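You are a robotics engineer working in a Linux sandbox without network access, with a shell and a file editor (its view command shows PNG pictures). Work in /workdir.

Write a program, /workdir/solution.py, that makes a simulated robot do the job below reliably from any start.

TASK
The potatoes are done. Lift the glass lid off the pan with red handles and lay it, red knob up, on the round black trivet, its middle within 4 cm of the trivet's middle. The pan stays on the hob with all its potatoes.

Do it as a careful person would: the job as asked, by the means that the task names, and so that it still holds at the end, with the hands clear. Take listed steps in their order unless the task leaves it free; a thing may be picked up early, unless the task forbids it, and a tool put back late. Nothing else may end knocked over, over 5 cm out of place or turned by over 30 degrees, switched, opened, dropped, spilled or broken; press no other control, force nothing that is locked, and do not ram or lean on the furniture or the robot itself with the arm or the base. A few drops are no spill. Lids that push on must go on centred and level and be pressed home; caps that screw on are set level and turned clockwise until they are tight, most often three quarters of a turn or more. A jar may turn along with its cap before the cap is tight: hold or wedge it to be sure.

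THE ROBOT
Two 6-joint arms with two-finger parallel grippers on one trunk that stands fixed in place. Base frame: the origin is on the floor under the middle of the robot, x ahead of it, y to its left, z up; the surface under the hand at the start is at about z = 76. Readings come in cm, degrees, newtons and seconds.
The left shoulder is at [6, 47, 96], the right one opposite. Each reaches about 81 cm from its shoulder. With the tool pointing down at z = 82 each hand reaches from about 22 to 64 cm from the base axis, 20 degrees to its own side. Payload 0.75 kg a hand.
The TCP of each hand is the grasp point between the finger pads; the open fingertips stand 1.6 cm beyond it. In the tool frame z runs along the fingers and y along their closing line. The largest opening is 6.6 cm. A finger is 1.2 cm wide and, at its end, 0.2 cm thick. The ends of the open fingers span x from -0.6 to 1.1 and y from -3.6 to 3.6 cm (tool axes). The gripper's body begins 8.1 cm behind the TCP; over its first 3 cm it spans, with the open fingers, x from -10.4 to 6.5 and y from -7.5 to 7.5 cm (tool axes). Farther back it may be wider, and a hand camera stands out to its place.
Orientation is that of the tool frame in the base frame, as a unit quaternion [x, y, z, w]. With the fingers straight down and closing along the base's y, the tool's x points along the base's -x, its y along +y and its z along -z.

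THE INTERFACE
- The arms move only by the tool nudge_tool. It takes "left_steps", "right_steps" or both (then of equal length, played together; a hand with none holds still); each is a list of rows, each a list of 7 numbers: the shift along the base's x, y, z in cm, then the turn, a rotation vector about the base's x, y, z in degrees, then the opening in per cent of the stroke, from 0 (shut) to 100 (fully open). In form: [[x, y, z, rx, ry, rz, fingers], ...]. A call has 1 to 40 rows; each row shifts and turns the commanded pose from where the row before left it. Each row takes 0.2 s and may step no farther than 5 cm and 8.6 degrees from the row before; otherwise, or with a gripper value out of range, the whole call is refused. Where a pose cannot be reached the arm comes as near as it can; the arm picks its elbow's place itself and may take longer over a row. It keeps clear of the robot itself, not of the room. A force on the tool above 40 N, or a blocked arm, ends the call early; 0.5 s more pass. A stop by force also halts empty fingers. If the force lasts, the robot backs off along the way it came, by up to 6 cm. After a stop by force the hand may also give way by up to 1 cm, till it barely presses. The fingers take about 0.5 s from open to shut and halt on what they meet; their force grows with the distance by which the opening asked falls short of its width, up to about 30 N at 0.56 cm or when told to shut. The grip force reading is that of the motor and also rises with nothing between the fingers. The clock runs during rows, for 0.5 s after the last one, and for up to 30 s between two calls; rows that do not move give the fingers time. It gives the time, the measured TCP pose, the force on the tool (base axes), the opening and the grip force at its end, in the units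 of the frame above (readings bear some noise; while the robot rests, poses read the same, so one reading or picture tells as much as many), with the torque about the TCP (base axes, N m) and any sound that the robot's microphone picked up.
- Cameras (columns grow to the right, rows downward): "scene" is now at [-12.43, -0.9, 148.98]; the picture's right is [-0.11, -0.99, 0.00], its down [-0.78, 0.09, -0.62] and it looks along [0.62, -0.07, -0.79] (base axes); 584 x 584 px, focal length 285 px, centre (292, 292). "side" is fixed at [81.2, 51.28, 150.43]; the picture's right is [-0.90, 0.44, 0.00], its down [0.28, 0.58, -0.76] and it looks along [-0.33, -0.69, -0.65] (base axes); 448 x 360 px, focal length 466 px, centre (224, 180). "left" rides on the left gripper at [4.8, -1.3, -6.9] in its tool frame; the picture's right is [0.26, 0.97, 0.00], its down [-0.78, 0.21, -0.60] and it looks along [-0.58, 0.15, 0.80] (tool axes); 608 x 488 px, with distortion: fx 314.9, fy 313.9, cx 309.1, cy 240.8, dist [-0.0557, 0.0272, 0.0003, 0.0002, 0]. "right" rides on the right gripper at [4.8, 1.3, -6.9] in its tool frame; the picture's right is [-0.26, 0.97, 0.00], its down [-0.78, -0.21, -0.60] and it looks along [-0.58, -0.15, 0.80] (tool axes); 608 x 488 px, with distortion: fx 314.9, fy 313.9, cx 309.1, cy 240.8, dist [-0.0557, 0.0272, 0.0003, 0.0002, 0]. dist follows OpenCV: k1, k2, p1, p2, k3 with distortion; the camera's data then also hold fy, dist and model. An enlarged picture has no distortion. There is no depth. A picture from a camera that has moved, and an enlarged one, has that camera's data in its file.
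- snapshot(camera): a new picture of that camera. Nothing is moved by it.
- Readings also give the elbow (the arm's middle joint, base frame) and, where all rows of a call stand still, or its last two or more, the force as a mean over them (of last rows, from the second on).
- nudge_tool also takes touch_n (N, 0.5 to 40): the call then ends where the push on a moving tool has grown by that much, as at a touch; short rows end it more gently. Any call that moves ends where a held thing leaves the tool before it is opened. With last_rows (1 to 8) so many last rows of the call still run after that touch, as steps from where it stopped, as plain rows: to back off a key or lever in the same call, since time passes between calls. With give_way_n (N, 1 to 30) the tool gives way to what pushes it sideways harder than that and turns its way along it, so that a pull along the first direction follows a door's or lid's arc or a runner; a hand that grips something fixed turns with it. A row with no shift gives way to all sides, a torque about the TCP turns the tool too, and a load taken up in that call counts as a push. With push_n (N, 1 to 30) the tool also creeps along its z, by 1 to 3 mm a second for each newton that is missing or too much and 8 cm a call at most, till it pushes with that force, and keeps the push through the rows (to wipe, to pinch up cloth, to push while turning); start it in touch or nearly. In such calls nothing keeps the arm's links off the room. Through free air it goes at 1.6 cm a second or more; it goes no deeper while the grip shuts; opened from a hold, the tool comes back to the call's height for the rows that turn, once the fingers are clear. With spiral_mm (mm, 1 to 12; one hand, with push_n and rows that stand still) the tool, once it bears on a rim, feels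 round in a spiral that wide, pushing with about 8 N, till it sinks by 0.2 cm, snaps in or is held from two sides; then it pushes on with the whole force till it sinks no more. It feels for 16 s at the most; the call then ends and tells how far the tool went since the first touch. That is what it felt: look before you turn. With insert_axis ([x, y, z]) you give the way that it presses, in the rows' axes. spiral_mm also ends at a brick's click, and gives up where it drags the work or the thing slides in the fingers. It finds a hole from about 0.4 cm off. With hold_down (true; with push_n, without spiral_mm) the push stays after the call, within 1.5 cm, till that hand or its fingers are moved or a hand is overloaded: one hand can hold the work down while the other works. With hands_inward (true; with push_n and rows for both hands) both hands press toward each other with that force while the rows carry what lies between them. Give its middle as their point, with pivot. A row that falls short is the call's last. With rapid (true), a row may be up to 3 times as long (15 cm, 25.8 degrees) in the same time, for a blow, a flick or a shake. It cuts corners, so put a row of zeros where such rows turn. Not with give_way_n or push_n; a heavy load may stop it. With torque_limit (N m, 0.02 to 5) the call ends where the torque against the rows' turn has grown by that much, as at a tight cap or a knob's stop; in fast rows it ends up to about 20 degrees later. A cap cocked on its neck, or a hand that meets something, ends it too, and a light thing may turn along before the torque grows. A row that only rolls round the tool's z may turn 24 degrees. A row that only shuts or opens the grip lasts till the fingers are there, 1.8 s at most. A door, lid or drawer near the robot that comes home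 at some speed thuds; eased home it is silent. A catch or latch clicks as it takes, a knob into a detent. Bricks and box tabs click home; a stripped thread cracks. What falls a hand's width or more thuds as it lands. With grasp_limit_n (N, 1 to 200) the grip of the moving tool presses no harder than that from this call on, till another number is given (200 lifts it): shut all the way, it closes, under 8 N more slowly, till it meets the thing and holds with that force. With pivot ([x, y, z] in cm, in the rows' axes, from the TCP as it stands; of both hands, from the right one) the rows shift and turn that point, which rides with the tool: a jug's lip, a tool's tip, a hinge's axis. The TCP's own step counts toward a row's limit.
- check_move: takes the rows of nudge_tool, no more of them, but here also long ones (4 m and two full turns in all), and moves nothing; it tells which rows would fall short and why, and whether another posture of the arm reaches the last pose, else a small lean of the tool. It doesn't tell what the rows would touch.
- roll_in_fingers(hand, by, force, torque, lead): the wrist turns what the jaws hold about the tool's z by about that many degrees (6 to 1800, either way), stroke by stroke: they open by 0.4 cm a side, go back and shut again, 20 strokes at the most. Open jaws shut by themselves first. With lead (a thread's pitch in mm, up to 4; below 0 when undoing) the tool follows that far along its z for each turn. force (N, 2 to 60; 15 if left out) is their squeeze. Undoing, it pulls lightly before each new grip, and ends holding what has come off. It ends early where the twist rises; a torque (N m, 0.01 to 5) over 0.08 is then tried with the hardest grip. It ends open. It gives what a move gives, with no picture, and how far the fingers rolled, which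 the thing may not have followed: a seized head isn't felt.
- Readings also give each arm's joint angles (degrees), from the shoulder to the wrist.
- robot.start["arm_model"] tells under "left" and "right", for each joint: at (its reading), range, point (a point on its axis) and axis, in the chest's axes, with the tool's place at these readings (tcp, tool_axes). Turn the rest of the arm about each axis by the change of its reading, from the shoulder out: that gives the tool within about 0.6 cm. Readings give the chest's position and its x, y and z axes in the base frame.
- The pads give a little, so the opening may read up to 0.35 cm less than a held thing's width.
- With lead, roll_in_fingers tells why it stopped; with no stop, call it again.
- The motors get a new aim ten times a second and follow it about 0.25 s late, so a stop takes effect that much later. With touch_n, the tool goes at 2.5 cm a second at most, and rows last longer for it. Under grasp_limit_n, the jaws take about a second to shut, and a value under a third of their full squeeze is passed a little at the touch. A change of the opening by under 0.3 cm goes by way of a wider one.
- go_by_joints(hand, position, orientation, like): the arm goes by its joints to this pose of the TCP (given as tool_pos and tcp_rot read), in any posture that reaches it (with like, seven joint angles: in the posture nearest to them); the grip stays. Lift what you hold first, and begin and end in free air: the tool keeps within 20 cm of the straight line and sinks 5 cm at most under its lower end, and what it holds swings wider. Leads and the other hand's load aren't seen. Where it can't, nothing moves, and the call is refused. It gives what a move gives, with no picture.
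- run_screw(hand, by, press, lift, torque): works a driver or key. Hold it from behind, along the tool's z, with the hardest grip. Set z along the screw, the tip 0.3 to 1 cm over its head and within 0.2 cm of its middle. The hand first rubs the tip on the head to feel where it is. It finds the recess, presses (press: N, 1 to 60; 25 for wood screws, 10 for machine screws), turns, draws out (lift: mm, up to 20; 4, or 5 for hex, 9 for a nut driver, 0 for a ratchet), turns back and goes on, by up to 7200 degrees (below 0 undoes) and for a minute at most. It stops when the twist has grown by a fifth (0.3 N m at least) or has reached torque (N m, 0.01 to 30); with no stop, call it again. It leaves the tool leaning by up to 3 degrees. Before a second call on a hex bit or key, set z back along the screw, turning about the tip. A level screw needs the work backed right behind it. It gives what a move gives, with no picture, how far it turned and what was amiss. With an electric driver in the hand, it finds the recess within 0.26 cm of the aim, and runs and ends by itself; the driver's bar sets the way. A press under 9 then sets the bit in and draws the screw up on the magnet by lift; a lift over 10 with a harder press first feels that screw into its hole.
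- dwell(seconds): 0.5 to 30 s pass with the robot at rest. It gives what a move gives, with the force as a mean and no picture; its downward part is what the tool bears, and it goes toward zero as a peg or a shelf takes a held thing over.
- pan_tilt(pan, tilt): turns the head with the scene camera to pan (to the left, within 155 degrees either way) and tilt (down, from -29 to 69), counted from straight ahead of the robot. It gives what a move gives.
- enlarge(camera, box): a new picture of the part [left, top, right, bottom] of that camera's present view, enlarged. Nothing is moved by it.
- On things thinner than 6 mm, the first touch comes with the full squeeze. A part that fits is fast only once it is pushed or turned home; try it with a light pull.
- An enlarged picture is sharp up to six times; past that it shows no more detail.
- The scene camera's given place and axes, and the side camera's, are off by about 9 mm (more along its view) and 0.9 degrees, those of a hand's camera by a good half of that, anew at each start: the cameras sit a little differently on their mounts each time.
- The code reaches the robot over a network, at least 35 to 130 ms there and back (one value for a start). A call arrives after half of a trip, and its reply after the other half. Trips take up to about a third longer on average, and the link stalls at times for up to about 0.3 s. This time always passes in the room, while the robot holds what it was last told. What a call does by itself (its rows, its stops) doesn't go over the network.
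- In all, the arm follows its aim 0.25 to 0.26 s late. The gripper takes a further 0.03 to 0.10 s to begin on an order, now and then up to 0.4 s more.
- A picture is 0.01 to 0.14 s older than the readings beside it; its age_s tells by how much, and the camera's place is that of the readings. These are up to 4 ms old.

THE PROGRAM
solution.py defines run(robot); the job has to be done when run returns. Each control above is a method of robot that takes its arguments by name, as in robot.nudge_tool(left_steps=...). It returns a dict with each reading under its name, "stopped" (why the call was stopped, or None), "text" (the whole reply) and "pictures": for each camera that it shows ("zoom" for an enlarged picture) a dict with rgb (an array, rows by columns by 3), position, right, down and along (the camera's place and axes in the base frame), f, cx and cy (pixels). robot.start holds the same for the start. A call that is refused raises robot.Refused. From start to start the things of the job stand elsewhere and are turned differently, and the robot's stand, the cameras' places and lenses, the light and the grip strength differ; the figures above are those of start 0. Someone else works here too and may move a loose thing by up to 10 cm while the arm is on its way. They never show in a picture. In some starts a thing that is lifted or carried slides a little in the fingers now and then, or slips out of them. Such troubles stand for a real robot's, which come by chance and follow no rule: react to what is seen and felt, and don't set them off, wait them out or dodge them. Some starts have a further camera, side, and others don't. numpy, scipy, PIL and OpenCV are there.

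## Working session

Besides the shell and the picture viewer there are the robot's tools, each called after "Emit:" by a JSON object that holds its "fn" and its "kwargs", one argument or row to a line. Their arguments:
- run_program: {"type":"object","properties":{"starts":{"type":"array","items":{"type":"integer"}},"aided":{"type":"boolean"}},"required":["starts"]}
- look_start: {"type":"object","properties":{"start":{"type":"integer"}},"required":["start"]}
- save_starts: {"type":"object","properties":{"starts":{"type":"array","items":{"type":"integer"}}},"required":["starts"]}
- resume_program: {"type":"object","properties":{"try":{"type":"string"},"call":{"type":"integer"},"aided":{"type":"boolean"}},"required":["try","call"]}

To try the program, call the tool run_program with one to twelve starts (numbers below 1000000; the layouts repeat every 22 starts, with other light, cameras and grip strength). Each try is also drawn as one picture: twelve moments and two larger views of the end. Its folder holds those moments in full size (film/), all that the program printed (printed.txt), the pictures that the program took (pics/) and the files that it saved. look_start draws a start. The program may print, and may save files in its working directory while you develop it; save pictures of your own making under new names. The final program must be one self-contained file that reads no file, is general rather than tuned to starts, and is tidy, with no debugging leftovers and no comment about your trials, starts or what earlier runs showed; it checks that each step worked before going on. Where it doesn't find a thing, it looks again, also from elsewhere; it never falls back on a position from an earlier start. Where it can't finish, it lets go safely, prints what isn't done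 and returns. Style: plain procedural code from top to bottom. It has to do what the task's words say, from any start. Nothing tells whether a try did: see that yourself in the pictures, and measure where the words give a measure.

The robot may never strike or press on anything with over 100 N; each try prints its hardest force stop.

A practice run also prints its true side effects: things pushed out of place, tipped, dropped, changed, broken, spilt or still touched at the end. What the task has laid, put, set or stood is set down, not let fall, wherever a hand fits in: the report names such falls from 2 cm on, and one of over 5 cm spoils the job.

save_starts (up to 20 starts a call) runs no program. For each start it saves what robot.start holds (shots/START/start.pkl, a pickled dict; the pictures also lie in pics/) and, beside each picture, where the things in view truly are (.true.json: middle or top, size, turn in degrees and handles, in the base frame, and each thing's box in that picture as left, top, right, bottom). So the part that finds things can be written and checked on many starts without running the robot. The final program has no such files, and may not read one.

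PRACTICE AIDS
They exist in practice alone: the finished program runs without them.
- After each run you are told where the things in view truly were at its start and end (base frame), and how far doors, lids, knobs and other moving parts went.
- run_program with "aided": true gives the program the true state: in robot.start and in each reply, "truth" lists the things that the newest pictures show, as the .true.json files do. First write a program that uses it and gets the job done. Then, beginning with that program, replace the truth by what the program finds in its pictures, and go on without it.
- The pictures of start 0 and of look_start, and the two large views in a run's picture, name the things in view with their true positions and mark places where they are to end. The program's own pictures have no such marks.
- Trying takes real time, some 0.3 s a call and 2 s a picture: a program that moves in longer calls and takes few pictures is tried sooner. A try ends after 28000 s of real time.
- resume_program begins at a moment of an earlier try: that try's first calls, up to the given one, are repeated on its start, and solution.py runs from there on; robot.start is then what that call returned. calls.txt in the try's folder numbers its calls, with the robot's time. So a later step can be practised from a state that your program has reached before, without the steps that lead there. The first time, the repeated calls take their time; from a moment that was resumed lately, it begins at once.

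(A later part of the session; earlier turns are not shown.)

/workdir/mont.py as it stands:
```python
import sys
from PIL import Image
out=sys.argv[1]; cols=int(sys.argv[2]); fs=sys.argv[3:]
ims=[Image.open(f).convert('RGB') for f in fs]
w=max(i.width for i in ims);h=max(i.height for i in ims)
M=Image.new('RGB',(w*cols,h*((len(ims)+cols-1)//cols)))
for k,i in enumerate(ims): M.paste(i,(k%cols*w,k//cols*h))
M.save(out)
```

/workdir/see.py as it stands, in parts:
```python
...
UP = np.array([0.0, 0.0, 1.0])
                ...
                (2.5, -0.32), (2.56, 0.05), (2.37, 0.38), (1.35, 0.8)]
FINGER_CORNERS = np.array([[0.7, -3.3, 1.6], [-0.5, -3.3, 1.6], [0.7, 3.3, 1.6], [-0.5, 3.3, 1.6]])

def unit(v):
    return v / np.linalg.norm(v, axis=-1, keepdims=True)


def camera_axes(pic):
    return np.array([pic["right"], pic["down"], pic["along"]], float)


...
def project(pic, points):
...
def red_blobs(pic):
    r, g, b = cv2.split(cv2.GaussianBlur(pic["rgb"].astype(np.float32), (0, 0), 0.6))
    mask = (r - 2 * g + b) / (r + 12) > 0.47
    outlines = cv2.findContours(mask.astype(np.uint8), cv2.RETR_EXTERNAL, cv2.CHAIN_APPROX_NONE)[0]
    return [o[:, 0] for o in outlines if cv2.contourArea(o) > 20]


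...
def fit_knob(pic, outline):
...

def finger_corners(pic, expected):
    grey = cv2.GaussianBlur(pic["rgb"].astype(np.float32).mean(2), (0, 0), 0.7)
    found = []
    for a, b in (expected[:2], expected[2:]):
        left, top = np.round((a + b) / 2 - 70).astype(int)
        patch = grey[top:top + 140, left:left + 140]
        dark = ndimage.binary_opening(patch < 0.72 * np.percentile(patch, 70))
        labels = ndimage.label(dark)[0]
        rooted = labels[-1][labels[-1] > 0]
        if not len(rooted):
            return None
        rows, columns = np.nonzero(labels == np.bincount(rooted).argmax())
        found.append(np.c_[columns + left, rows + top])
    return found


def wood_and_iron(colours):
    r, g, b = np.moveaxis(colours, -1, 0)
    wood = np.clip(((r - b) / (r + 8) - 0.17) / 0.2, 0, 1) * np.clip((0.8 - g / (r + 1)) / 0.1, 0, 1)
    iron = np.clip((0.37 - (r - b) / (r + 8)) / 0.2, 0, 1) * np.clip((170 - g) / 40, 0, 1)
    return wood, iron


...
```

```bash
cd /workdir; python3 - <<'E'
s=open('see.py').read()
a=s.index('def finger_corners');b=s.index('def wood_and_iron')
s=s[:a]+'''def camera_shift(pic, tcp, rotation):
    grey = cv2.GaussianBlur(pic["rgb"].astype(np.float32).mean(2), (0, 0), 0.7)
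    tips = tcp + rotation.apply(FINGER_TIPS)
    roots = tcp + rotation.apply(FINGER_ROOTS)
    seen = []
    for tip, root in zip(project(pic, tips), project(pic, roots)):
        corner = np.round(tip - 70).astype(int)
        patch = grey[corner[1]:corner[1] + 140, corner[0]:corner[0] + 140]
        labels = ndimage.label(ndimage.binary_opening(patch < 0.72 * np.percentile(patch, 70)))[0]
        rooted = labels[-1][labels[-1] > 0]
        if not len(rooted):
            return None
        finger = np.argwhere(labels == np.bincount(rooted).argmax())[:, ::-1] + corner
        way = unit(tip - root)
        seen.append(finger[np.argsort(finger @ way)[-3:]].mean(0) + 1.5 * way)
    fit = least_squares(lambda d: (project(pic, tips - d) - seen).ravel(), np.zeros(3))
    print('cal', seen, rotation.inv().apply(fit.x), fit.fun)
    if np.abs(fit.fun).max() > 5 or np.linalg.norm(fit.x) > 2.2:
        return None
    return camera_axes(pic) @ fit.x


'''+s[b:]
s=s.replace('FINGER_CORNERS = np.array([[0.7, -3.3, 1.6], [-0.5, -3.3, 1.6], [0.7, 3.3, 1.6], [-0.5, 3.3, 1.6]])','FINGER_TIPS = np.array([[0.7, -3.3, 1.6], [0.7, 3.3, 1.6]])\nFINGER_ROOTS = np.array([[0.7, -3.8, -1.5], [0.7, 3.8, -1.5]])')
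open('see.py','w').write(s)
E
cat > act.py <<'E'

np.set_printoptions(precision=2, suppress=True, linewidth=200)
SHOULDER = {"left": np.array([6.0, 47.0, 96.0]), "right": np.array([6.0, -47.0, 96.0])}
GRIP_POINT = np.array([0.1, 0.0, 0.0])


def pose(arm):
    now, hand = arm["now"], arm["hand"]
    return np.array(now[hand + "_tool_pos"]), Rotation.from_quat(now[hand + "_tcp_rot"])


def facing(hand, point):
    x, y = (point - SHOULDER[hand])[:2]
    return Rotation.from_euler("z", np.arctan2(y, x))


def attitude(hand, point, pitch, swing=0.0, roll=0.0):
    return facing(hand, point) * Rotation.from_euler("ZYZ", [swing, 90 + pitch, roll], degrees=True)


def log(arm, tag):
    n, h = arm["now"], arm["hand"]
    print(f"{n['clock']:.1f} {tag}: pos", n[h + "_tool_pos"], "F", n.get(h + "_mean force", n[h + "_wrist_force"]), "w", n[h + "_grip_width"], n[h + "_finger_force"], "q", n[h + "_joint angles"], n["stopped"] or "", [l for l in n["text"].split("\n") if "sound" in l or "hear" in l])


def move(robot, arm, goal, rotation, pace=3.0, **options):
    hand = arm["hand"]
    start, held = pose(arm)
    local = facing(hand, start).inv() * held
    turn = ((facing(hand, goal).inv() * rotation) * local.inv()).as_rotvec()
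    sweep = np.degrees(np.linalg.norm(turn) + (facing(hand, goal) * facing(hand, start).inv()).magnitude())
    count = int(max(2, np.ceil(np.linalg.norm(goal - start) / pace), np.ceil(sweep / 4.5)))
    rows, place = [], start
    for share in (1 - np.cos(np.linspace(0, np.pi, count + 1)[1:])) / 2:
        point = start + share * (goal - start)
        turned = facing(hand, point) * Rotation.from_rotvec(share * turn) * local
        rows.append([*(point - place).tolist(), *(turned * held.inv()).as_rotvec(degrees=True).tolist(), arm["opening"]])
        place, held = point, turned
    for first in range(0, count, 40):
        arm["now"] = robot.nudge_tool(**{hand + "_steps": rows[first:first + 40]}, **options)
        log(arm, f"move {goal}")
        if arm["now"]["stopped"]:
            return False
    return True


def fingers(robot, arm, opening):
    arm["opening"] = opening
    arm["now"] = robot.nudge_tool(**{arm["hand"] + "_steps": [[0, 0, 0, 0, 0, 0, opening]] * 3})
    log(arm, "fingers")


def hand_knob(robot, arm):
    pic = robot.snapshot(camera=arm["hand"])["pictures"][arm["hand"]]
    pic = dict(pic, position=pic["position"] + arm["shift"] @ camera_axes(pic))
    o = max(red_blobs(pic), key=cv2.contourArea)
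    k = fit_knob(pic, o)
    p, R = pose(arm)
    print("   hand sees", k["head"], k["axis"], round(k["match"], 2), "in tool", R.inv().apply(k["head"] - p), R.inv().apply(k["axis"]))
    return k


def zoom(robot, pic, point, size):
    u, v = project(pic, point)
    h = size * pic["f"] / np.linalg.norm(point - pic["position"])
    return robot.enlarge(camera="scene", box=[int(u - h), int(v - h), int(u + h), int(v + h)])


def truth(r):
    print("   truth", [(t["name"], t["centre"], t["tilt"], t["foot_top_z"]) for t in r["truth"] if t["name"] in ("glass pan lid", "trivet", "two-handled pan")])
    return {t["name"]: t for t in r["truth"]}


def run(robot):
    now = robot.start
    for hand, side in (("left", 1), ("right", -1)):
        arm = {"hand": hand, "now": now, "opening": 100}
        park = np.array([32.0, 58.0 * side, 106.0])
        move(robot, arm, park, attitude(hand, park, 90))
        now = arm["now"]
    robot.pan_tilt(pan=0, tilt=48)
    r = robot.snapshot(camera="scene"); scene = r["pictures"]["scene"]
    T = truth(r)
    head = np.array(T["glass pan lid"]["handles"][0]); trivet = np.array(T["trivet"]["centre"])
    hand = min(SHOULDER, key=lambda h: np.linalg.norm(head - SHOULDER[h]))
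    arm = {"hand": hand, "now": now, "opening": 100}
    out = facing(hand, head).apply([1, 0, 0])
    for pitch in range(50, 15, -1):
        if np.linalg.norm(head + 3 * UP - 20 * attitude(hand, head, pitch).apply(UP) - SHOULDER[hand]) < 59.7:
            break
    print("pitch", pitch)
    p = head - 14 * out + 5 * UP
    move(robot, arm, p, attitude(hand, p, 20))
    arm["shift"] = camera_shift(robot.snapshot(camera=hand)["pictures"][hand], *pose(arm))
    roll = 0
    for back in (7, 3.5, 0, 0, 0):
        k = hand_knob(robot, arm)
        R = attitude(hand, k["head"], pitch)
        if back:
            a = R.inv().apply(k["axis"]); roll = np.degrees(np.arctan2(-a[1], -a[0]))
            print("roll", roll)
        R = attitude(hand, k["head"], pitch, 0, roll)
        move(robot, arm, k["head"] - R.apply(GRIP_POINT + back * UP), R, 1.0)
    hand_knob(robot, arm)
    fingers(robot, arm, 0)
    hand_knob(robot, arm)
    truth(zoom(robot, scene, head, 18))
    p, R = pose(arm)
    move(robot, arm, p + 4 * UP, R, 0.7)
    hand_knob(robot, arm)
    truth(zoom(robot, scene, head, 18))
    goal = np.array([max(trivet[0], 31), trivet[1], p[2] + 4])
    R = facing(hand, goal) * facing(hand, p).inv() * R
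    move(robot, arm, goal, R, 1.6)
    hand_knob(robot, arm)
    truth(zoom(robot, scene, trivet + 5 * UP, 22))
    goal[2] = 92.5
    move(robot, arm, goal, R, 1.2)
    hand_knob(robot, arm)
    truth(zoom(robot, scene, trivet + 5 * UP, 22))
    goal[2] = 86
    move(robot, arm, goal, R, 1.0)
    truth(zoom(robot, scene, trivet + 5 * UP, 22))
    for i in range(9):
        arm["now"] = robot.nudge_tool(**{hand + "_steps": [[0, 0, -0.6, 0, 0, 0, 0]] + [[0, 0, 0, 0, 0, 0, 0]] * 3})
        log(arm, "down")
        truth(arm["now"])
    hand_knob(robot, arm)
    fingers(robot, arm, 100)
    truth(arm["now"])
    hand_knob(robot, arm)
    p, R = pose(arm)
    move(robot, arm, p - R.apply(UP) * 6 + 3 * UP, R, 1.0)
    truth(zoom(robot, scene, trivet + 5 * UP, 22))
    park = np.array([36.0, 50.0 * np.sign(SHOULDER[hand][1]), 106.0])
    move(robot, arm, park, attitude(hand, park, 90))
    truth(zoom(robot, scene, trivet + 2 * UP, 18))
E
cat see.py act.py > solution.py
```

```text
(no output)
```

Emit:
{"fn": "run_program", "kwargs": {
  "starts": [0],
  "aided": true
}}

```text
start 0: the program ran to its end; ended at 66 s after 47 calls; force stops 1, the hardest at 40 N; side effects: glass pan lid was let fall 5 cm into its place; picture: runs/004_start0/film.png
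truly, at the start (base frame, cm): glass pan lid middle [69.7, -9.7, 93.0], turned -90.0 degrees; trivet middle [29.5, -0.1, 76.9], turned -97.0 degrees; hob power key middle [51.3, -19.3, 82.2], slid to -0.0 (shut 0.0, open 0.2); more heat key middle [51.4, -11.0, 82.2], slid to -0.0 (shut 0.0, open 0.2); less heat key middle [51.5, 0.0, 82.2], slid to -0.0 (shut 0.0, open 0.2); induction hob middle [65.0, -9.9, 79.1], turned -90.0 degrees; two-handled pan middle [69.7, -9.7, 86.2], turned -107.0 degrees; teaspoon middle [65.5, -39.0, 76.7], turned -6.0 degrees; clear water bottle middle [77.2, -32.2, 88.1], turned -90.0 degrees
truly, at the end (base frame, cm): glass pan lid middle [34.3, -1.1, 80.7], turned -63.0 degrees; trivet middle [29.5, -0.1, 76.9], turned -97.0 degrees; skimmer middle [51.5, -56.0, 76.9], turned 88.0 degrees; serving plate middle [60.0, 52.3, 77.2], turned -90.0 degrees; hob power key middle [51.3, -19.3, 82.2], slid to -0.0 (shut 0.0, open 0.2)
truly, parts that move: hob power key slides from 0 (shut) to 2 (open) mm: -0 at the start, -0 to -0 on the way, -0 at the end; more heat key slides from 0 (shut) to 2 (open) mm: -0 at the start, -0 to -0 on the way, -0 at the end; less heat key slides from 0 (shut) to 2 (open) mm: -0 at the start, -0 to -0 on the way, -0 at the end
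s [33.8, -1.14, 90.58] F [1.18, -0.72, 2.82] w 4.57 26.3 q [58.9, 18.6, 0.0, 112.8, 4.7, -4.2, -0.7]  []
   truth [('glass pan lid', [33.6, -1.1, 88.7], 13, [81.9, 95.4]), ('trivet', [29.5, -0.1, 76.9], 0, [76.0, 77.8]), ('two-handled pan', [69.7, -9.7, 86.2], 0, [82.2, 90.2])]
50.6 down: pos [33.8, -1.14, 90.11] F [1.06, 2.47, 2.93] w 4.57 26.2 q [58.9, 19.3, 0.0, 113.1, 3.8, -5.2, 0.0]  []
   truth [('glass pan lid', [33.6, -1.1, 88.2], 13, [81.4, 94.9]), ('trivet', [29.5, -0.1, 76.9], 0, [76.0, 77.8]), ('two-handled pan', [69.7, -9.7, 86.2], 0, [82.2, 90.2])]
52.0 down: pos [33.8, -1.14, 89.49] F [1.01, 2.74, 3.09] w 4.57 26.3 q [58.9, 20.0, 0.0, 113.3, 3.3, -6.2, 0.5]  []
   truth [('glass pan lid', [33.6, -1.2, 87.6], 13, [80.8, 94.3]), ('trivet', [29.5, -0.1, 76.9], 0, [76.0, 77.8]), ('two-handled pan', [69.7, -9.7, 86.2], 0, [82.2, 90.2])]
53.4 down: pos [33.82, -1.12, 88.9] F [1.45, 2.15, 2.98] w 4.57 26.0 q [58.9, 20.9, 0.0, 113.4, 3.3, -7.2, 0.5]  []
   truth [('glass pan lid', [33.6, -1.1, 87.0], 13, [80.2, 93.7]), ('trivet', [29.5, -0.1, 76.9], 0, [76.0, 77.8]), ('two-handled pan', [69.7, -9.7, 86.2], 0, [82.2, 90.2])]
54.8 down: pos [33.79, -1.13, 88.3] F [1.13, 2.8, 3.16] w 4.57 26.0 q [58.9, 21.7, 0.0, 113.7, 2.5, -8.2, 1.3]  []
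   truth [('glass pan lid', [33.6, -1.1, 86.3], 13, [79.6, 93.1]), ('trivet', [29.5, -0.1, 76.9], 0, [76.0, 77.8]), ('two-handled pan', [69.7, -9.7, 86.2], 0, [82.2, 90.2])]
   hand sees [33.6  -1.56 88.9 ] [-0.13 -0.02  0.99] 0.84 in tool [-0.2  -0.05 -0.74] [-0.73  0.15 -0.67]
56.6 fingers: pos [33.84, -1.07, 88.42] F [1.7, 2.06, 3.1] w 6.55 0.0 q [59.0, 21.7, 0.0, 113.7, 3.2, -8.9, 0.6]  []
   truth [('glass pan lid', [34.3, -1.1, 80.7], 5, [75.4, 85.9]), ('trivet', [29.5, -0.1, 76.9], 0, [76.0, 77.8]), ('two-handled pan', [69.7, -9.7, 86.2], 0, [82.2, 90.2])]
   hand sees [34.8  -1.52 83.22] [ 0.12 -0.06  0.99] 0.71 in tool [ 4.04 -1.31  3.18] [-0.81 -0.08 -0.58]
59.2 move [31.31 -5.18 94.98]: pos [31.44, -4.9, 93.93] F [7.9, 12.4, -6.9] w 6.55 0.0 q [59.0, 7.8, 0.0, 121.0, 11.4, -1.4, -7.4]  []
   truth [('glass pan lid', [34.3, -1.1, 80.7], 5, [75.4, 85.9]), ('trivet', [29.5, -0.1, 76.9], 0, [76.0, 77.8]), ('two-handled pan', [69.7, -9.7, 86.2], 0, [82.2, 90.2])]
65.3 move [ 36. -50. 106.]: pos [35.77, -49.91, 107.48] F [-11.5, 2.6, -8.0] w 6.55 0.0 q [-5.7, -12.3, 0.0, 100.6, 0.2, 90.3, -0.4]  []
   truth [('glass pan lid', [34.3, -1.1, 80.7], 5, [75.4, 85.9]), ('trivet', [29.5, -0.1, 76.9], 0, [76.0, 77.8])]
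```

```bash
cd /workdir; cut -c1-210 runs/004_start0/printed.txt | sed "s/glass pan lid/lid/; s/, ('trivet.*//" | head -48; P=runs/004_start0/pics; ls $P | grep png | tr '\n' ' '
```

```text
5.6 move [ 32.  58. 106.]: pos [31.86, 57.76, 106.47] F [-10.0, -4.8, -9.4] w 6.6 0.1 q [-23.1, -14.9, 0.0, 105.1, 0.7, 89.9, -0.4]  []
11.2 move [ 32. -58. 106.]: pos [31.97, -57.74, 106.52] F [-8.8, 5.2, -8.1] w 6.61 0.1 q [-23.0, -14.9, 0.0, 105.0, 0.7, 89.7, -0.2]  []
   truth [('lid', [69.7, -9.7, 93.0], 0, [89.5, 96.6])
pitch 37
18.6 move [ 57.62 -16.77 100.7 ]: pos [57.58, -17.29, 100.16] F [-12.3, -9.1, 2.1] w 6.61 0.1 q [29.8, 18.3, 0.0, 102.5, -2.3, -9.9, 2.2]  []
cal [array([185.9 , 229.13]), array([397.15, 179.08])] [0.36 0.68 0.42] [-0.09 -0.39  0.08  0.35]
   hand sees [ 70.72 -10.15  95.67] [ 0.05 -0.04  1.  ] 1.0 in tool [-1.11 -0.44 15.56] [-0.94 -0.05 -0.33]
roll 3.979141126269534
21.6 move [ 65.91 -12.89  99.96]: pos [65.86, -12.58, 99.88] F [-23.0, -11.4, -3.9] w 6.61 0.1 q [29.9, 38.4, 0.0, 59.2, -0.3, 29.1, 4.1]  []
   hand sees [70.14 -9.87 95.65] [ 0.06 -0.04  1.  ] 1.0 in tool [0.37 0.21 6.59] [-0.82 -0.01 -0.57]
roll 4.304199465064926
23.3 move [ 67.78 -11.24  97.84]: pos [67.78, -11.32, 97.72] F [-25.3, -15.1, -4.4] w 6.61 0.1 q [29.9, 45.4, 0.0, 50.4, 0.5, 31.3, 3.9]  []
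   hand sees [70.2  -9.88 95.69] [ 0.09 -0.03  1.  ] 1.0 in tool [-0.08  0.03  3.47] [-0.83 -0.   -0.55]
25.1 move [70.25 -9.86 95.77]: pos [70.3, -9.86, 95.72] F [-11.7, -7.5, 2.3] w 6.61 0.1 q [29.9, 56.6, 0.0, 33.0, 0.5, 37.5, 3.9]  []
   hand sees [70.13 -9.89 95.76] [ 0.05 -0.04  1.  ] 0.96 in tool [ 0.07  0.05 -0.15] [-0.81  0.01 -0.58]
26.4 move [70.19 -9.87 95.84]: pos [70.36, -9.89, 95.59] F [11.4, 6.4, 4.5] w 6.61 0.0 q [29.9, 56.6, 0.0, 33.3, 0.2, 37.1, 3.9]  []
   hand sees [70.13 -9.92 95.77] [ 0.05 -0.04  1.  ] 0.97 in tool [-0.01  0.09 -0.28] [-0.81 -0.   -0.58]
27.8 move [70.18 -9.9  95.85]: pos [70.24, -9.93, 95.39] F [-0.8, -1.8, 0.8] w 6.61 0.0 q [30.1, 56.6, 0.0, 33.4, -0.9, 37.5, 5.0]  []
   hand sees [70.14 -9.9  95.78] [ 0.04 -0.04  1.  ] 0.94 in tool [-0.25  0.09 -0.3 ] [-0.8  0.  -0.6]
29.5 fingers: pos [70.27, -9.88, 95.36] F [19.65, 10.84, 5.43] w 4.72 29.7 q [30.2, 56.6, 0.0, 33.6, -0.9, 37.0, 5.1]  []
   hand sees [70.21 -9.95 95.75] [ 0.04 -0.04  1.  ] 0.94 in tool [-0.26 -0.01 -0.3 ] [-0.81 -0.   -0.59]
   truth [('lid', [69.8, -9.7, 93.0], 0, [89.5, 96.6])
31.9 move [70.27 -9.88 99.36]: pos [70.13, -9.94, 98.81] F [-27.7, -17.3, -8.3] w 4.72 29.5 q [30.2, 58.9, 0.0, 22.0, -0.9, 47.4, 5.1]  []
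   hand sees [70.1  -9.99 99.18] [ 0.05 -0.04  1.  ] 0.91 in tool [-0.26 -0.02 -0.27] [-0.8 -0.  -0.6]
   truth [('lid', [69.7, -9.8, 96.5], 0, [92.9, 100.1])
33.6 move [31.   -0.1  99.36]: pos [69.52, -9.8, 95.9] F [-31.7, -17.8, -6.7] w 4.7 29.3 q [30.5, 57.4, 0.0, 29.2, -0.9, 43.9, 5.6] stopped in row 4 (right hand): the force on the tool passed its limit at 40 N 
   hand sees [69.25 -9.93 96.3 ] [ 0.08 -0.03  1.  ] 0.93 in tool [-0.11  0.03 -0.49] [-0.79 -0.   -0.61]
   truth [('lid', [68.8, -9.8, 93.6], 1, [89.7, 97.5])
40.6 move [31.  -0.1 92.5]: pos [34.1, -1.35, 91.43] F [10.0, 16.9, -11.6] w 4.57 25.8 q [58.6, 17.5, 0.0, 110.9, -23.0, 1.3, 26.7]  []
   hand sees [33.92 -1.79 92.05] [-0.09  0.04  0.99] 0.98 in tool [-0.19 -0.07 -0.76] [-0.75  0.15 -0.65]
   truth [('lid', [33.9, -1.5, 89.5], 11, [82.8, 96.2])
42.1 move [31.  -0.1 86. ]: pos [33.97, -1.33, 91.49] F [9.6, 14.7, -10.0] w 4.57 25.9 q [58.7, 17.4, 0.0, 111.1, -24.2, 1.1, 27.9]  []
   truth [('lid', [33.8, -1.4, 89.6], 11, [82.9, 96.2])
43.7 down: pos [33.88, -1.2, 91.58] F [5.87, 11.8, -6.66] w 4.57 25.9 q [58.7, 17.4, 0.0, 111.3, -23.9, 0.2, 27.7]  []
   truth [('lid', [33.7, -1.3, 89.6], 12, [83.0, 96.3])
45.0 down: pos [33.8, -1.1, 91.61] F [3.48, 8.35, -2.94] w 4.57 25.5 q [58.7, 17.4, 0.0, 111.6, -18.0, -0.9, 21.7]  []
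   truth [('lid', [33.6, -1.2, 89.7], 12, [83.1, 96.3])
46.4 down: pos [33.81, -1.06, 91.66] F [1.62, 4.72, 1.16] w 4.57 25.9 q [58.7, 17.4, 0.0, 112.0, -8.3, -2.0, 12.0]  []
   truth [('lid', [33.6, -1.1, 89.7], 13, [83.1, 96.4])
47.8 down: pos [33.88, -1.12, 91.25] F [2.22, 1.68, 3.02] w 4.57 26.4 q [58.8, 17.9, 0.0, 112.4, 2.2, -3.2, 1.7]  []
   truth [('lid', [33.7, -1.1, 89.3], 13, [82.6, 96.0])
49.2 down: pos [33.8, -1.14, 90.58] F [1.18, -0.72, 2.82] w 4.57 26.3 q [58.9, 18.6, 0.0, 112.8, 4.7, -4.2, -0.7]  []
   truth [('lid', [33.6, -1.1, 88.7], 13, [81.9, 95.4])
50.6 down: pos [33.8, -1.14, 90.11] F [1.06, 2.47, 2.93] w 4.57 26.2 q [58.9, 19.3, 0.0, 113.1, 3.8, -5.2, 0.0]  []
   truth [('lid', [33.6, -1.1, 88.2], 13, [81.4, 94.9])
52.0 down: pos [33.8, -1.14, 89.49] F [1.01, 2.74, 3.09] w 4.57 26.3 q [58.9, 20.0, 0.0, 113.3, 3.3, -6.2, 0.5]  []
   truth [('lid', [33.6, -1.2, 87.6], 13, [80.8, 94.3])
53.4 down: pos [33.82, -1.12, 88.9] F [1.45, 2.15, 2.98] w 4.57 26.0 q [58.9, 20.9, 0.0, 113.4, 3.3, -7.2, 0.5]  []
000_left.png 000_right.png 000_scene.png 000_side.png 006_scene.png 009_right.png 010_right.png 012_right.png 014_right.png 017_right.png 019_right.png 021_right.png 023_right.png 024_zoom.png 027_right.png 028_zoom.png 030_right.png 031_zoom.png 034_right.png 035_zoom.png 037_zoom.png 049_right.png 051_right.png 054_zoom.png 057_zoom.png 
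```

```bash
cd /workdir; P=runs/004_start0/pics; python3 mont.py m.png 3 $P/023_right.png $P/028_zoom.png $P/034_right.png $P/035_zoom.png $P/037_zoom.png $P/057_zoom.png; sed -n 22,36p runs/004_start0/calls.txt
```

```text
22 32.0 s snapshot
23 32.3 s enlarge
24 33.6 s nudge_tool
25 33.7 s snapshot
26 34.2 s enlarge
27 40.6 s nudge_tool
28 40.8 s snapshot
29 41.1 s enlarge
30 42.1 s nudge_tool
31 42.2 s enlarge
32 43.7 s nudge_tool
33 45.0 s nudge_tool
34 46.4 s nudge_tool
35 47.8 s nudge_tool
36 49.2 s nudge_tool
```

View /workdir/m.png

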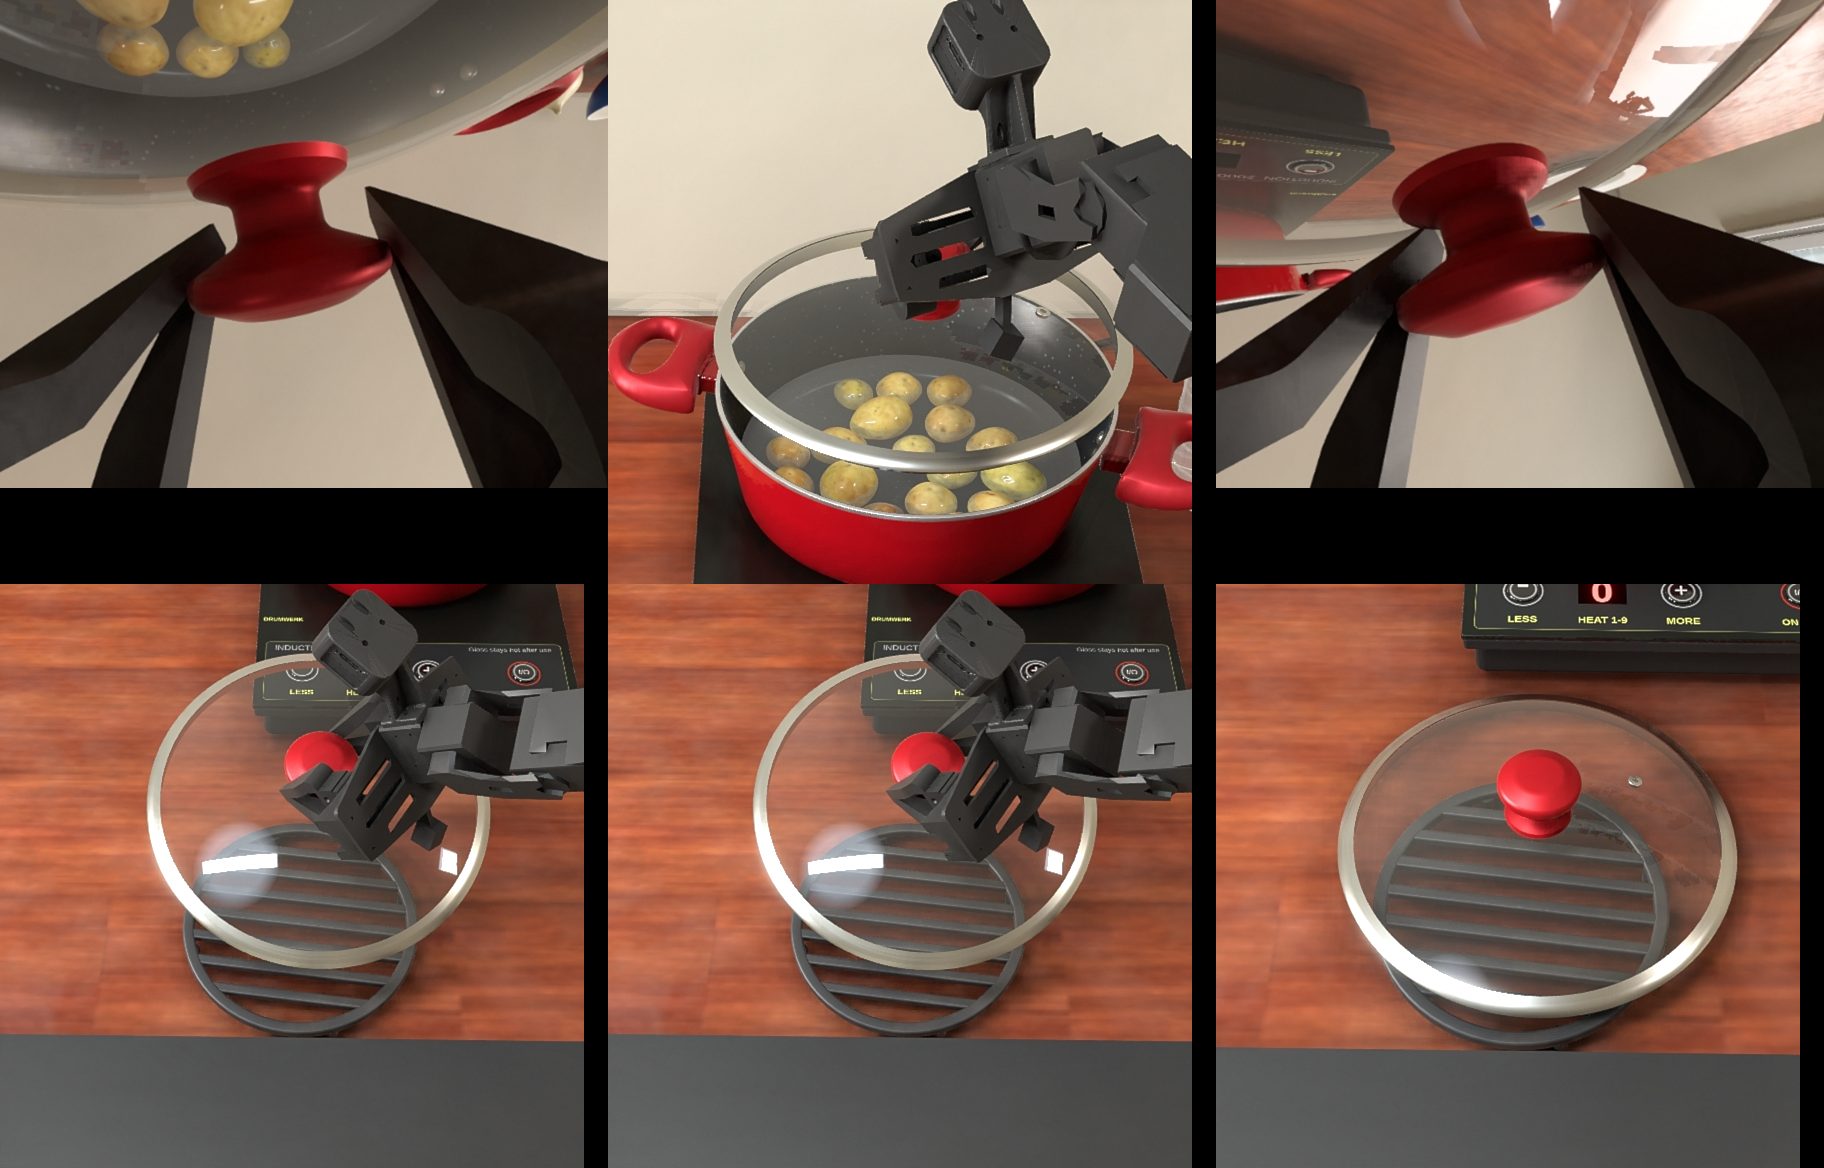

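```bash
cd /workdir; python3 - <<'E'
s=open('act.py').read()
s=s[:s.index('def run(robot)')]
open('base.py','w').write(s)
E
cat see.py base.py > solution.py; cat >> solution.py <<'E'
def extra(n): return [l for l in n["text"].split("\n") if not l.startswith(("left","right_t","right_j","right_e","right_w","right_f","right_g","chest","head","clock"))]
def run(robot):
    arm={"hand":"right","now":robot.start,"opening":0}
    print(extra(robot.start))
    p,R=pose(arm)
    print(robot.check_move(right_steps=[[0,0,-1,0,0,0,0]]*5)["text"])
    print(robot.check_move(right_steps=[[-1,0,0,0,0,0,0]]*3)["text"])
    print(robot.check_move(right_steps=[[0,0,0,0,0,4,0]]*5)["text"])
    g=np.array([31,-.1,88.]); move(robot,arm,g,R,1.0); print(extra(arm["now"]))
    move(robot,arm,g,R,1.0); print(extra(arm["now"]))
    move(robot,arm,g,R,1.0); print(extra(arm["now"]))
E
```

```text
(no output)
```

Emit:
{"fn": "resume_program", "kwargs": {
  "try": "runs/004_start0",
  "call": 27,
  "aided": true
}}

```text
start 0: the program ran to its end; ended at 44 s after 6 calls; force stops 1, the hardest at 40 N; side effects: pan lid is still touched; picture: runs/005_start0/film.png
truly, at the start (base frame, cm): glass pan lid middle [69.7, -9.7, 93.0], turned -90.0 degrees; trivet middle [29.5, -0.1, 76.9], turned -97.0 degrees; hob power key middle [51.3, -19.3, 82.2], slid to -0.0 (shut 0.0, open 0.2); more heat key middle [51.4, -11.0, 82.2], slid to -0.0 (shut 0.0, open 0.2); less heat key middle [51.5, 0.0, 82.2], slid to -0.0 (shut 0.0, open 0.2); induction hob middle [65.0, -9.9, 79.1], turned -90.0 degrees; two-handled pan middle [69.7, -9.7, 86.2], turned -107.0 degrees; teaspoon middle [65.5, -39.0, 76.7], turned -6.0 degrees; clear water bottle middle [77.2, -32.2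, 88.1], turned -90.0 degrees
truly, at the end (base frame, cm): glass pan lid middle [33.6, -1.3, 89.6], turned -62.0 degrees; trivet middle [29.5, -0.1, 76.9], turned -97.0 degrees; less heat key middle [51.5, 0.0, 82.2], slid to -0.0 (shut 0.0, open 0.2); more heat key middle [51.4, -11.0, 82.2], slid to -0.0 (shut 0.0, open 0.2); hob power key middle [51.3, -19.3, 82.2], slid to -0.0 (shut 0.0, open 0.2); baby potato middle [65.7, -10.8, 83.9], turned -90.0 degrees; induction hob middle [65.0, -9.9, 79.1], turned -90.0 degrees; baby potato middle [67.2, -5.6, 84.2], turned -20.0 degrees; two-handled pan middle [69.7, -9.7, 86.2], turned -107.0 degrees; baby potato middle [68.0, -16.2, 84.0], turned -115.0 degrees; baby potato middle [71.2, -5.1, 84.0], turned -55.0 degrees; serving plate middle [60.0, 52.3, 77.2], turned -90.0 degrees; baby potato middle [71.4, -15.2, 83.9], turned -75.0 degrees; baby potato middle [74.0, -8.0, 84.1], turned -55.0 degrees; baby potato middle [73.8, -12.5, 84.0], turned -40.0 degrees
truly, parts that move: hob power key slides from 0 (shut) to 2 (open) mm: -0 at the start, -0 to -0 on the way, -0 at the end; more heat key slides from 0 (shut) to 2 (open) mm: -0 at the start, -0 to -0 on the way, -0 at the end; less heat key slides from 0 (shut) to 2 (open) mm: -0 at the start, -0 to -0 on the way, -0 at the end
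["right hand out of reach, approached as far as the arm can: row 29 (row 29: the arm can't take that pose from this posture; short by 0.7 cm and 1.0 degrees)", "right joints allow a turn about the tool's z of: [160.0, -350.0]", 'stops so far: 1, the hardest at 40 N']
right hand would fall short: row 1, 2, 3 (row 1: the arm can't take that pose from this posture; short by 1.0 cm and 0.0 degrees; another posture of the arm reaches the last pose)
right hand would fall short: row 1, 2 (row 1: the arm can't take that pose from this posture; short by 1.1 cm and 0.0 degrees; another posture of the arm reaches the last pose)
right hand would fall short: row 1, 2, 3, 4, 5 (row 1: the arm can't take that pose from this posture; short by 0.0 cm and 4.0 degrees; another posture of the arm reaches the last pose)
41.7 move [31.  -0.1 88. ]: pos [34.07, -1.4, 91.45] F [9.3, 15.5, -10.6] w 4.56 26.4 q [58.6, 17.4, 0.0, 111.0, -23.4, 1.3, 27.2]  []
["right hand out of reach, approached as far as the arm can: row 1 (row 1: the arm can't take that pose from this posture; short by 0.5 cm and 0.0 degrees)", "right joints allow a turn about the tool's z of: [210.0, -310.0]", 'stops so far: 1, the hardest at 40 N']
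42.7 move [31.  -0.1 88. ]: pos [33.86, -1.28, 91.47] F [7.9, 12.6, -9.9] w 4.56 26.3 q [58.8, 17.4, 0.0, 111.1, -23.8, 1.0, 27.7]  []
["right hand out of reach, approached as far as the arm can: row 2 (row 2: the arm can't take that pose from this posture; short by 1.1 cm and 0.0 degrees)", "right joints allow a turn about the tool's z of: [190.0, -350.0]", 'stops so far: 1, the hardest at 40 N']
43.6 move [31.  -0.1 88. ]: pos [33.76, -1.22, 91.5] F [7.5, 13.2, -9.2] w 4.56 26.1 q [58.9, 17.4, 0.0, 111.2, -24.3, 1.0, 28.1]  []
["right hand out of reach, approached as far as the arm can: row 1 (row 1: the arm can't take that pose from this posture; short by 0.3 cm and 0.0 degrees)", "right joints allow a turn about the tool's z of: [200.0, -320.0]", 'stops so far: 1, the hardest at 40 N']
```

```bash
cd /workdir; cat see.py base.py > solution.py; cat >> solution.py <<'E'
def log(arm,tag):
    n,h=arm["now"],arm["hand"]
    e=[l for l in n["text"].split("\n") if "reach" in l]
    if e or n["stopped"]: print("  !!",e,n["stopped"])
def run(robot):
    now=robot.start
    for hand, side in (("left", 1), ("right", -1)):
        arm = {"hand": hand, "now": now, "opening": 100}
        park = np.array([32.0, 58.0 * side, 106.0])
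        move(robot, arm, park, attitude(hand, park, 90))
        now = arm["now"]
    S=SHOULDER["right"];u=np.array([np.cos(.55),np.sin(.55),0])
    def at(D,z=104): return S+D*u+(z-96)*UP
    def show(t):
        arm["now"]=n=robot.dwell(seconds=0.5);p,R=pose(arm);q=n["right_joint angles"];F=np.array(n["right_mean force"])
        print(t,"d %.1f"%np.linalg.norm(p-20*R.apply(UP)-S),"D %.1f z %.1f"%((p-S)@u,p[2]),"Fr %.0f Fz %.0f |F| %.0f"%(F@u,F[2],np.linalg.norm(F)),q[1],q[3],q[4],q[5])
    p=at(66);move(robot,arm,p,attitude("right",p,20,15));show("in")
    for dD in [3,2,2,1,1,.7,.7,.5,-.5,-.7,-.7,-1,-1,-2,-2]:
        n=max(2,int(abs(dD)/.25))
        arm["now"]=robot.nudge_tool(right_steps=[[*map(float,u*dD/n),0,0,0,100]]*n);log(arm,"");show("%5.1f"%dD)
E
cat > ik.py <<'E'
import numpy as np
from scipy.spatial.transform import Rotation as Rot
def ik(D,z,pitch,swing):
    R=Rot.from_euler('ZY',[swing,90+pitch],degrees=True);W=np.array([D,0,z-96])-20*R.apply([0,0,1])
    az=np.arctan2(W[1],W[0]);h=np.hypot(*W[:2]);d=np.linalg.norm(W)
    a=np.arccos(min(1,(d*d+30**2-30.58**2)/(2*d*30)));el=np.arctan2(W[2],h)-a
    b=np.arccos(min(1,(d*d+30.58**2-30**2)/(2*d*30.58)));up=np.arctan2(W[2],h)+b
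    F=Rot.from_euler('ZY',[az,np.pi/2-el]);e=(F.inv()*R).as_euler('ZYZ',degrees=True)
    return dict(d=round(d,1),h=round(h,1),up=round(np.degrees(up)),bend=round(np.degrees(a+b)),j=e.round())
if __name__=='__main__':
    for pitch in(20,30,45):
        for D,z in((78,96),(76,96),(73,99),(68,100),(60,100),(52,95),(52,83),(42,83),(35,83),(28,83)):
            print(pitch,D,z,*[(s,ik(D,z,pitch,s)['d'],ik(D,z,pitch,s)['j'].astype(int).tolist()) for s in((0,8,15) if D>65 else (20,35,50,65))])
E
python3 ik.py | sed 's/np.float64//g'
```

```text
20 78 96 (0, (59.6), [0, 16, 0]) (8, (59.8), [30, 20, -32]) (15, (60.4), [40, 30, -43])
20 76 96 (0, (57.6), [0, 9, 0]) (8, (57.9), [46, 14, -49]) (15, (58.5), [57, 22, -62])
20 73 99 (0, (55.1), [0, 5, 0]) (8, (55.3), [58, 12, -61]) (15, (55.9), [67, 21, -72])
20 68 100 (0, (50.4), [-180, 2, 180]) (8, (50.6), [95, 10, -99]) (15, (51.2), [87, 19, -95])
20 60 100 (20, (44.2), [104, 28, -116]) (35, (47.2), [87, 45, -107]) (50, (51.2), [78, 62, -103]) (65, (55.8), [72, 80, -99])
20 52 95 (20, (35.4), [125, 36, -142]) (35, (38.6), [101, 48, -129]) (50, (42.8), [85, 62, -123]) (65, (47.6), [75, 77, -119])
20 52 83 (20, (35.5), [141, 49, -163]) (35, (38.7), [115, 54, -151]) (50, (42.9), [94, 62, -141]) (65, (47.6), [78, 73, -134])
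20 42 83 (20, (25.9), [142, 62, -173]) (35, (29.4), [117, 62, -165]) (50, (33.8), [95, 66, -156]) (65, (38.6), [78, 73, -149])
20 35 83 (20, (19.5), [140, 71, 179]) (35, (23.2), [114, 68, -174]) (50, (27.8), [93, 69, -166]) (65, (32.6), [76, 74, -159])
20 28 83 (20, (13.6), [131, 80, 167]) (35, (17.7), [106, 71, 175]) (50, (22.3), [86, 70, -176]) (65, (27.0), [71, 74, -168])
30 78 96 (0, (61.5), [0, 39, 0]) (8, (61.7), [14, 41, -16]) (15, (62.2), [24, 43, -28])
30 76 96 (0, (59.5), [0, 29, 0]) (8, (59.7), [17, 32, -20]) (15, (60.3), [27, 38, -32])
30 73 99 (0, (57.2), [0, 24, 0]) (8, (57.4), [21, 26, -24]) (15, (57.9), [33, 32, -39])
30 68 100 (0, (52.6), [0, 15, 0]) (8, (52.8), [30, 19, -34]) (15, (53.3), [45, 25, -52])
30 60 100 (20, (46.3), [68, 26, -81]) (35, (48.9), [67, 44, -88]) (50, (52.5), [64, 61, -91]) (65, (56.7), [61, 80, -91])
30 52 95 (20, (37.3), [101, 26, -118]) (35, (40.1), [84, 42, -112]) (50, (43.9), [73, 57, -111]) (65, (48.2), [65, 72, -111])
30 52 83 (20, (36.3), [132, 35, -153]) (35, (39.2), [104, 43, -140]) (50, (43.1), [84, 54, -131]) (65, (47.5), [70, 66, -127])
30 42 83 (20, (26.6), [138, 45, -166]) (35, (29.7), [111, 49, -156]) (50, (33.7), [89, 56, -147]) (65, (38.2), [73, 65, -142])
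30 35 83 (20, (19.9), [139, 53, -173]) (35, (23.3), [111, 54, -165]) (50, (27.5), [89, 58, -157]) (65, (32.0), [72, 65, -152])
30 28 83 (20, (13.5), [134, 62, 178]) (35, (17.3), [107, 59, -175]) (50, (21.7), [85, 60, -167]) (65, (26.1), [69, 65, -161])
45 78 96 (0, (65.4), [0, 57, 0]) (8, (65.6), [8, 58, -11]) (15, (66.0), [15, 60, -21])
45 76 96 (0, (63.5), [0, 58, 0]) (8, (63.6), [8, 59, -11]) (15, (64.0), [15, 60, -21])
45 73 99 (0, (61.3), [0, 61, 0]) (8, (61.5), [8, 62, -11]) (15, (61.9), [15, 63, -20])
45 68 100 (0, (56.8), [0, 43, 0]) (8, (57.0), [10, 44, -14]) (15, (57.4), [18, 48, -26])
45 60 100 (20, (50.3), [30, 39, -43]) (35, (52.3), [39, 52, -62]) (50, (55.1), [43, 67, -73]) (65, (58.4), [44, 84, -80])
45 52 95 (20, (41.2), [46, 27, -63]) (35, (43.3), [52, 41, -80]) (50, (46.2), [51, 55, -91]) (65, (49.5), [48, 69, -98])
45 52 83 (20, (39.0), [92, 19, -112]) (35, (41.2), [75, 32, -109]) (50, (44.3), [63, 45, -110]) (65, (47.8), [55, 59, -113])
45 42 83 (20, (29.1), [117, 23, -141]) (35, (31.5), [90, 33, -131]) (50, (34.7), [73, 43, -127]) (65, (38.3), [60, 54, -128])
45 35 83 (20, (22.3), [125, 28, -153]) (35, (24.8), [97, 35, -143]) (50, (28.1), [77, 44, -138]) (65, (31.7), [62, 53, -137])
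45 28 83 (20, (15.5), [127, 33, -161]) (35, (18.3), [98, 39, -152]) (50, (21.8), [77, 46, -148]) (65, (25.5), [62, 53, -146])
```

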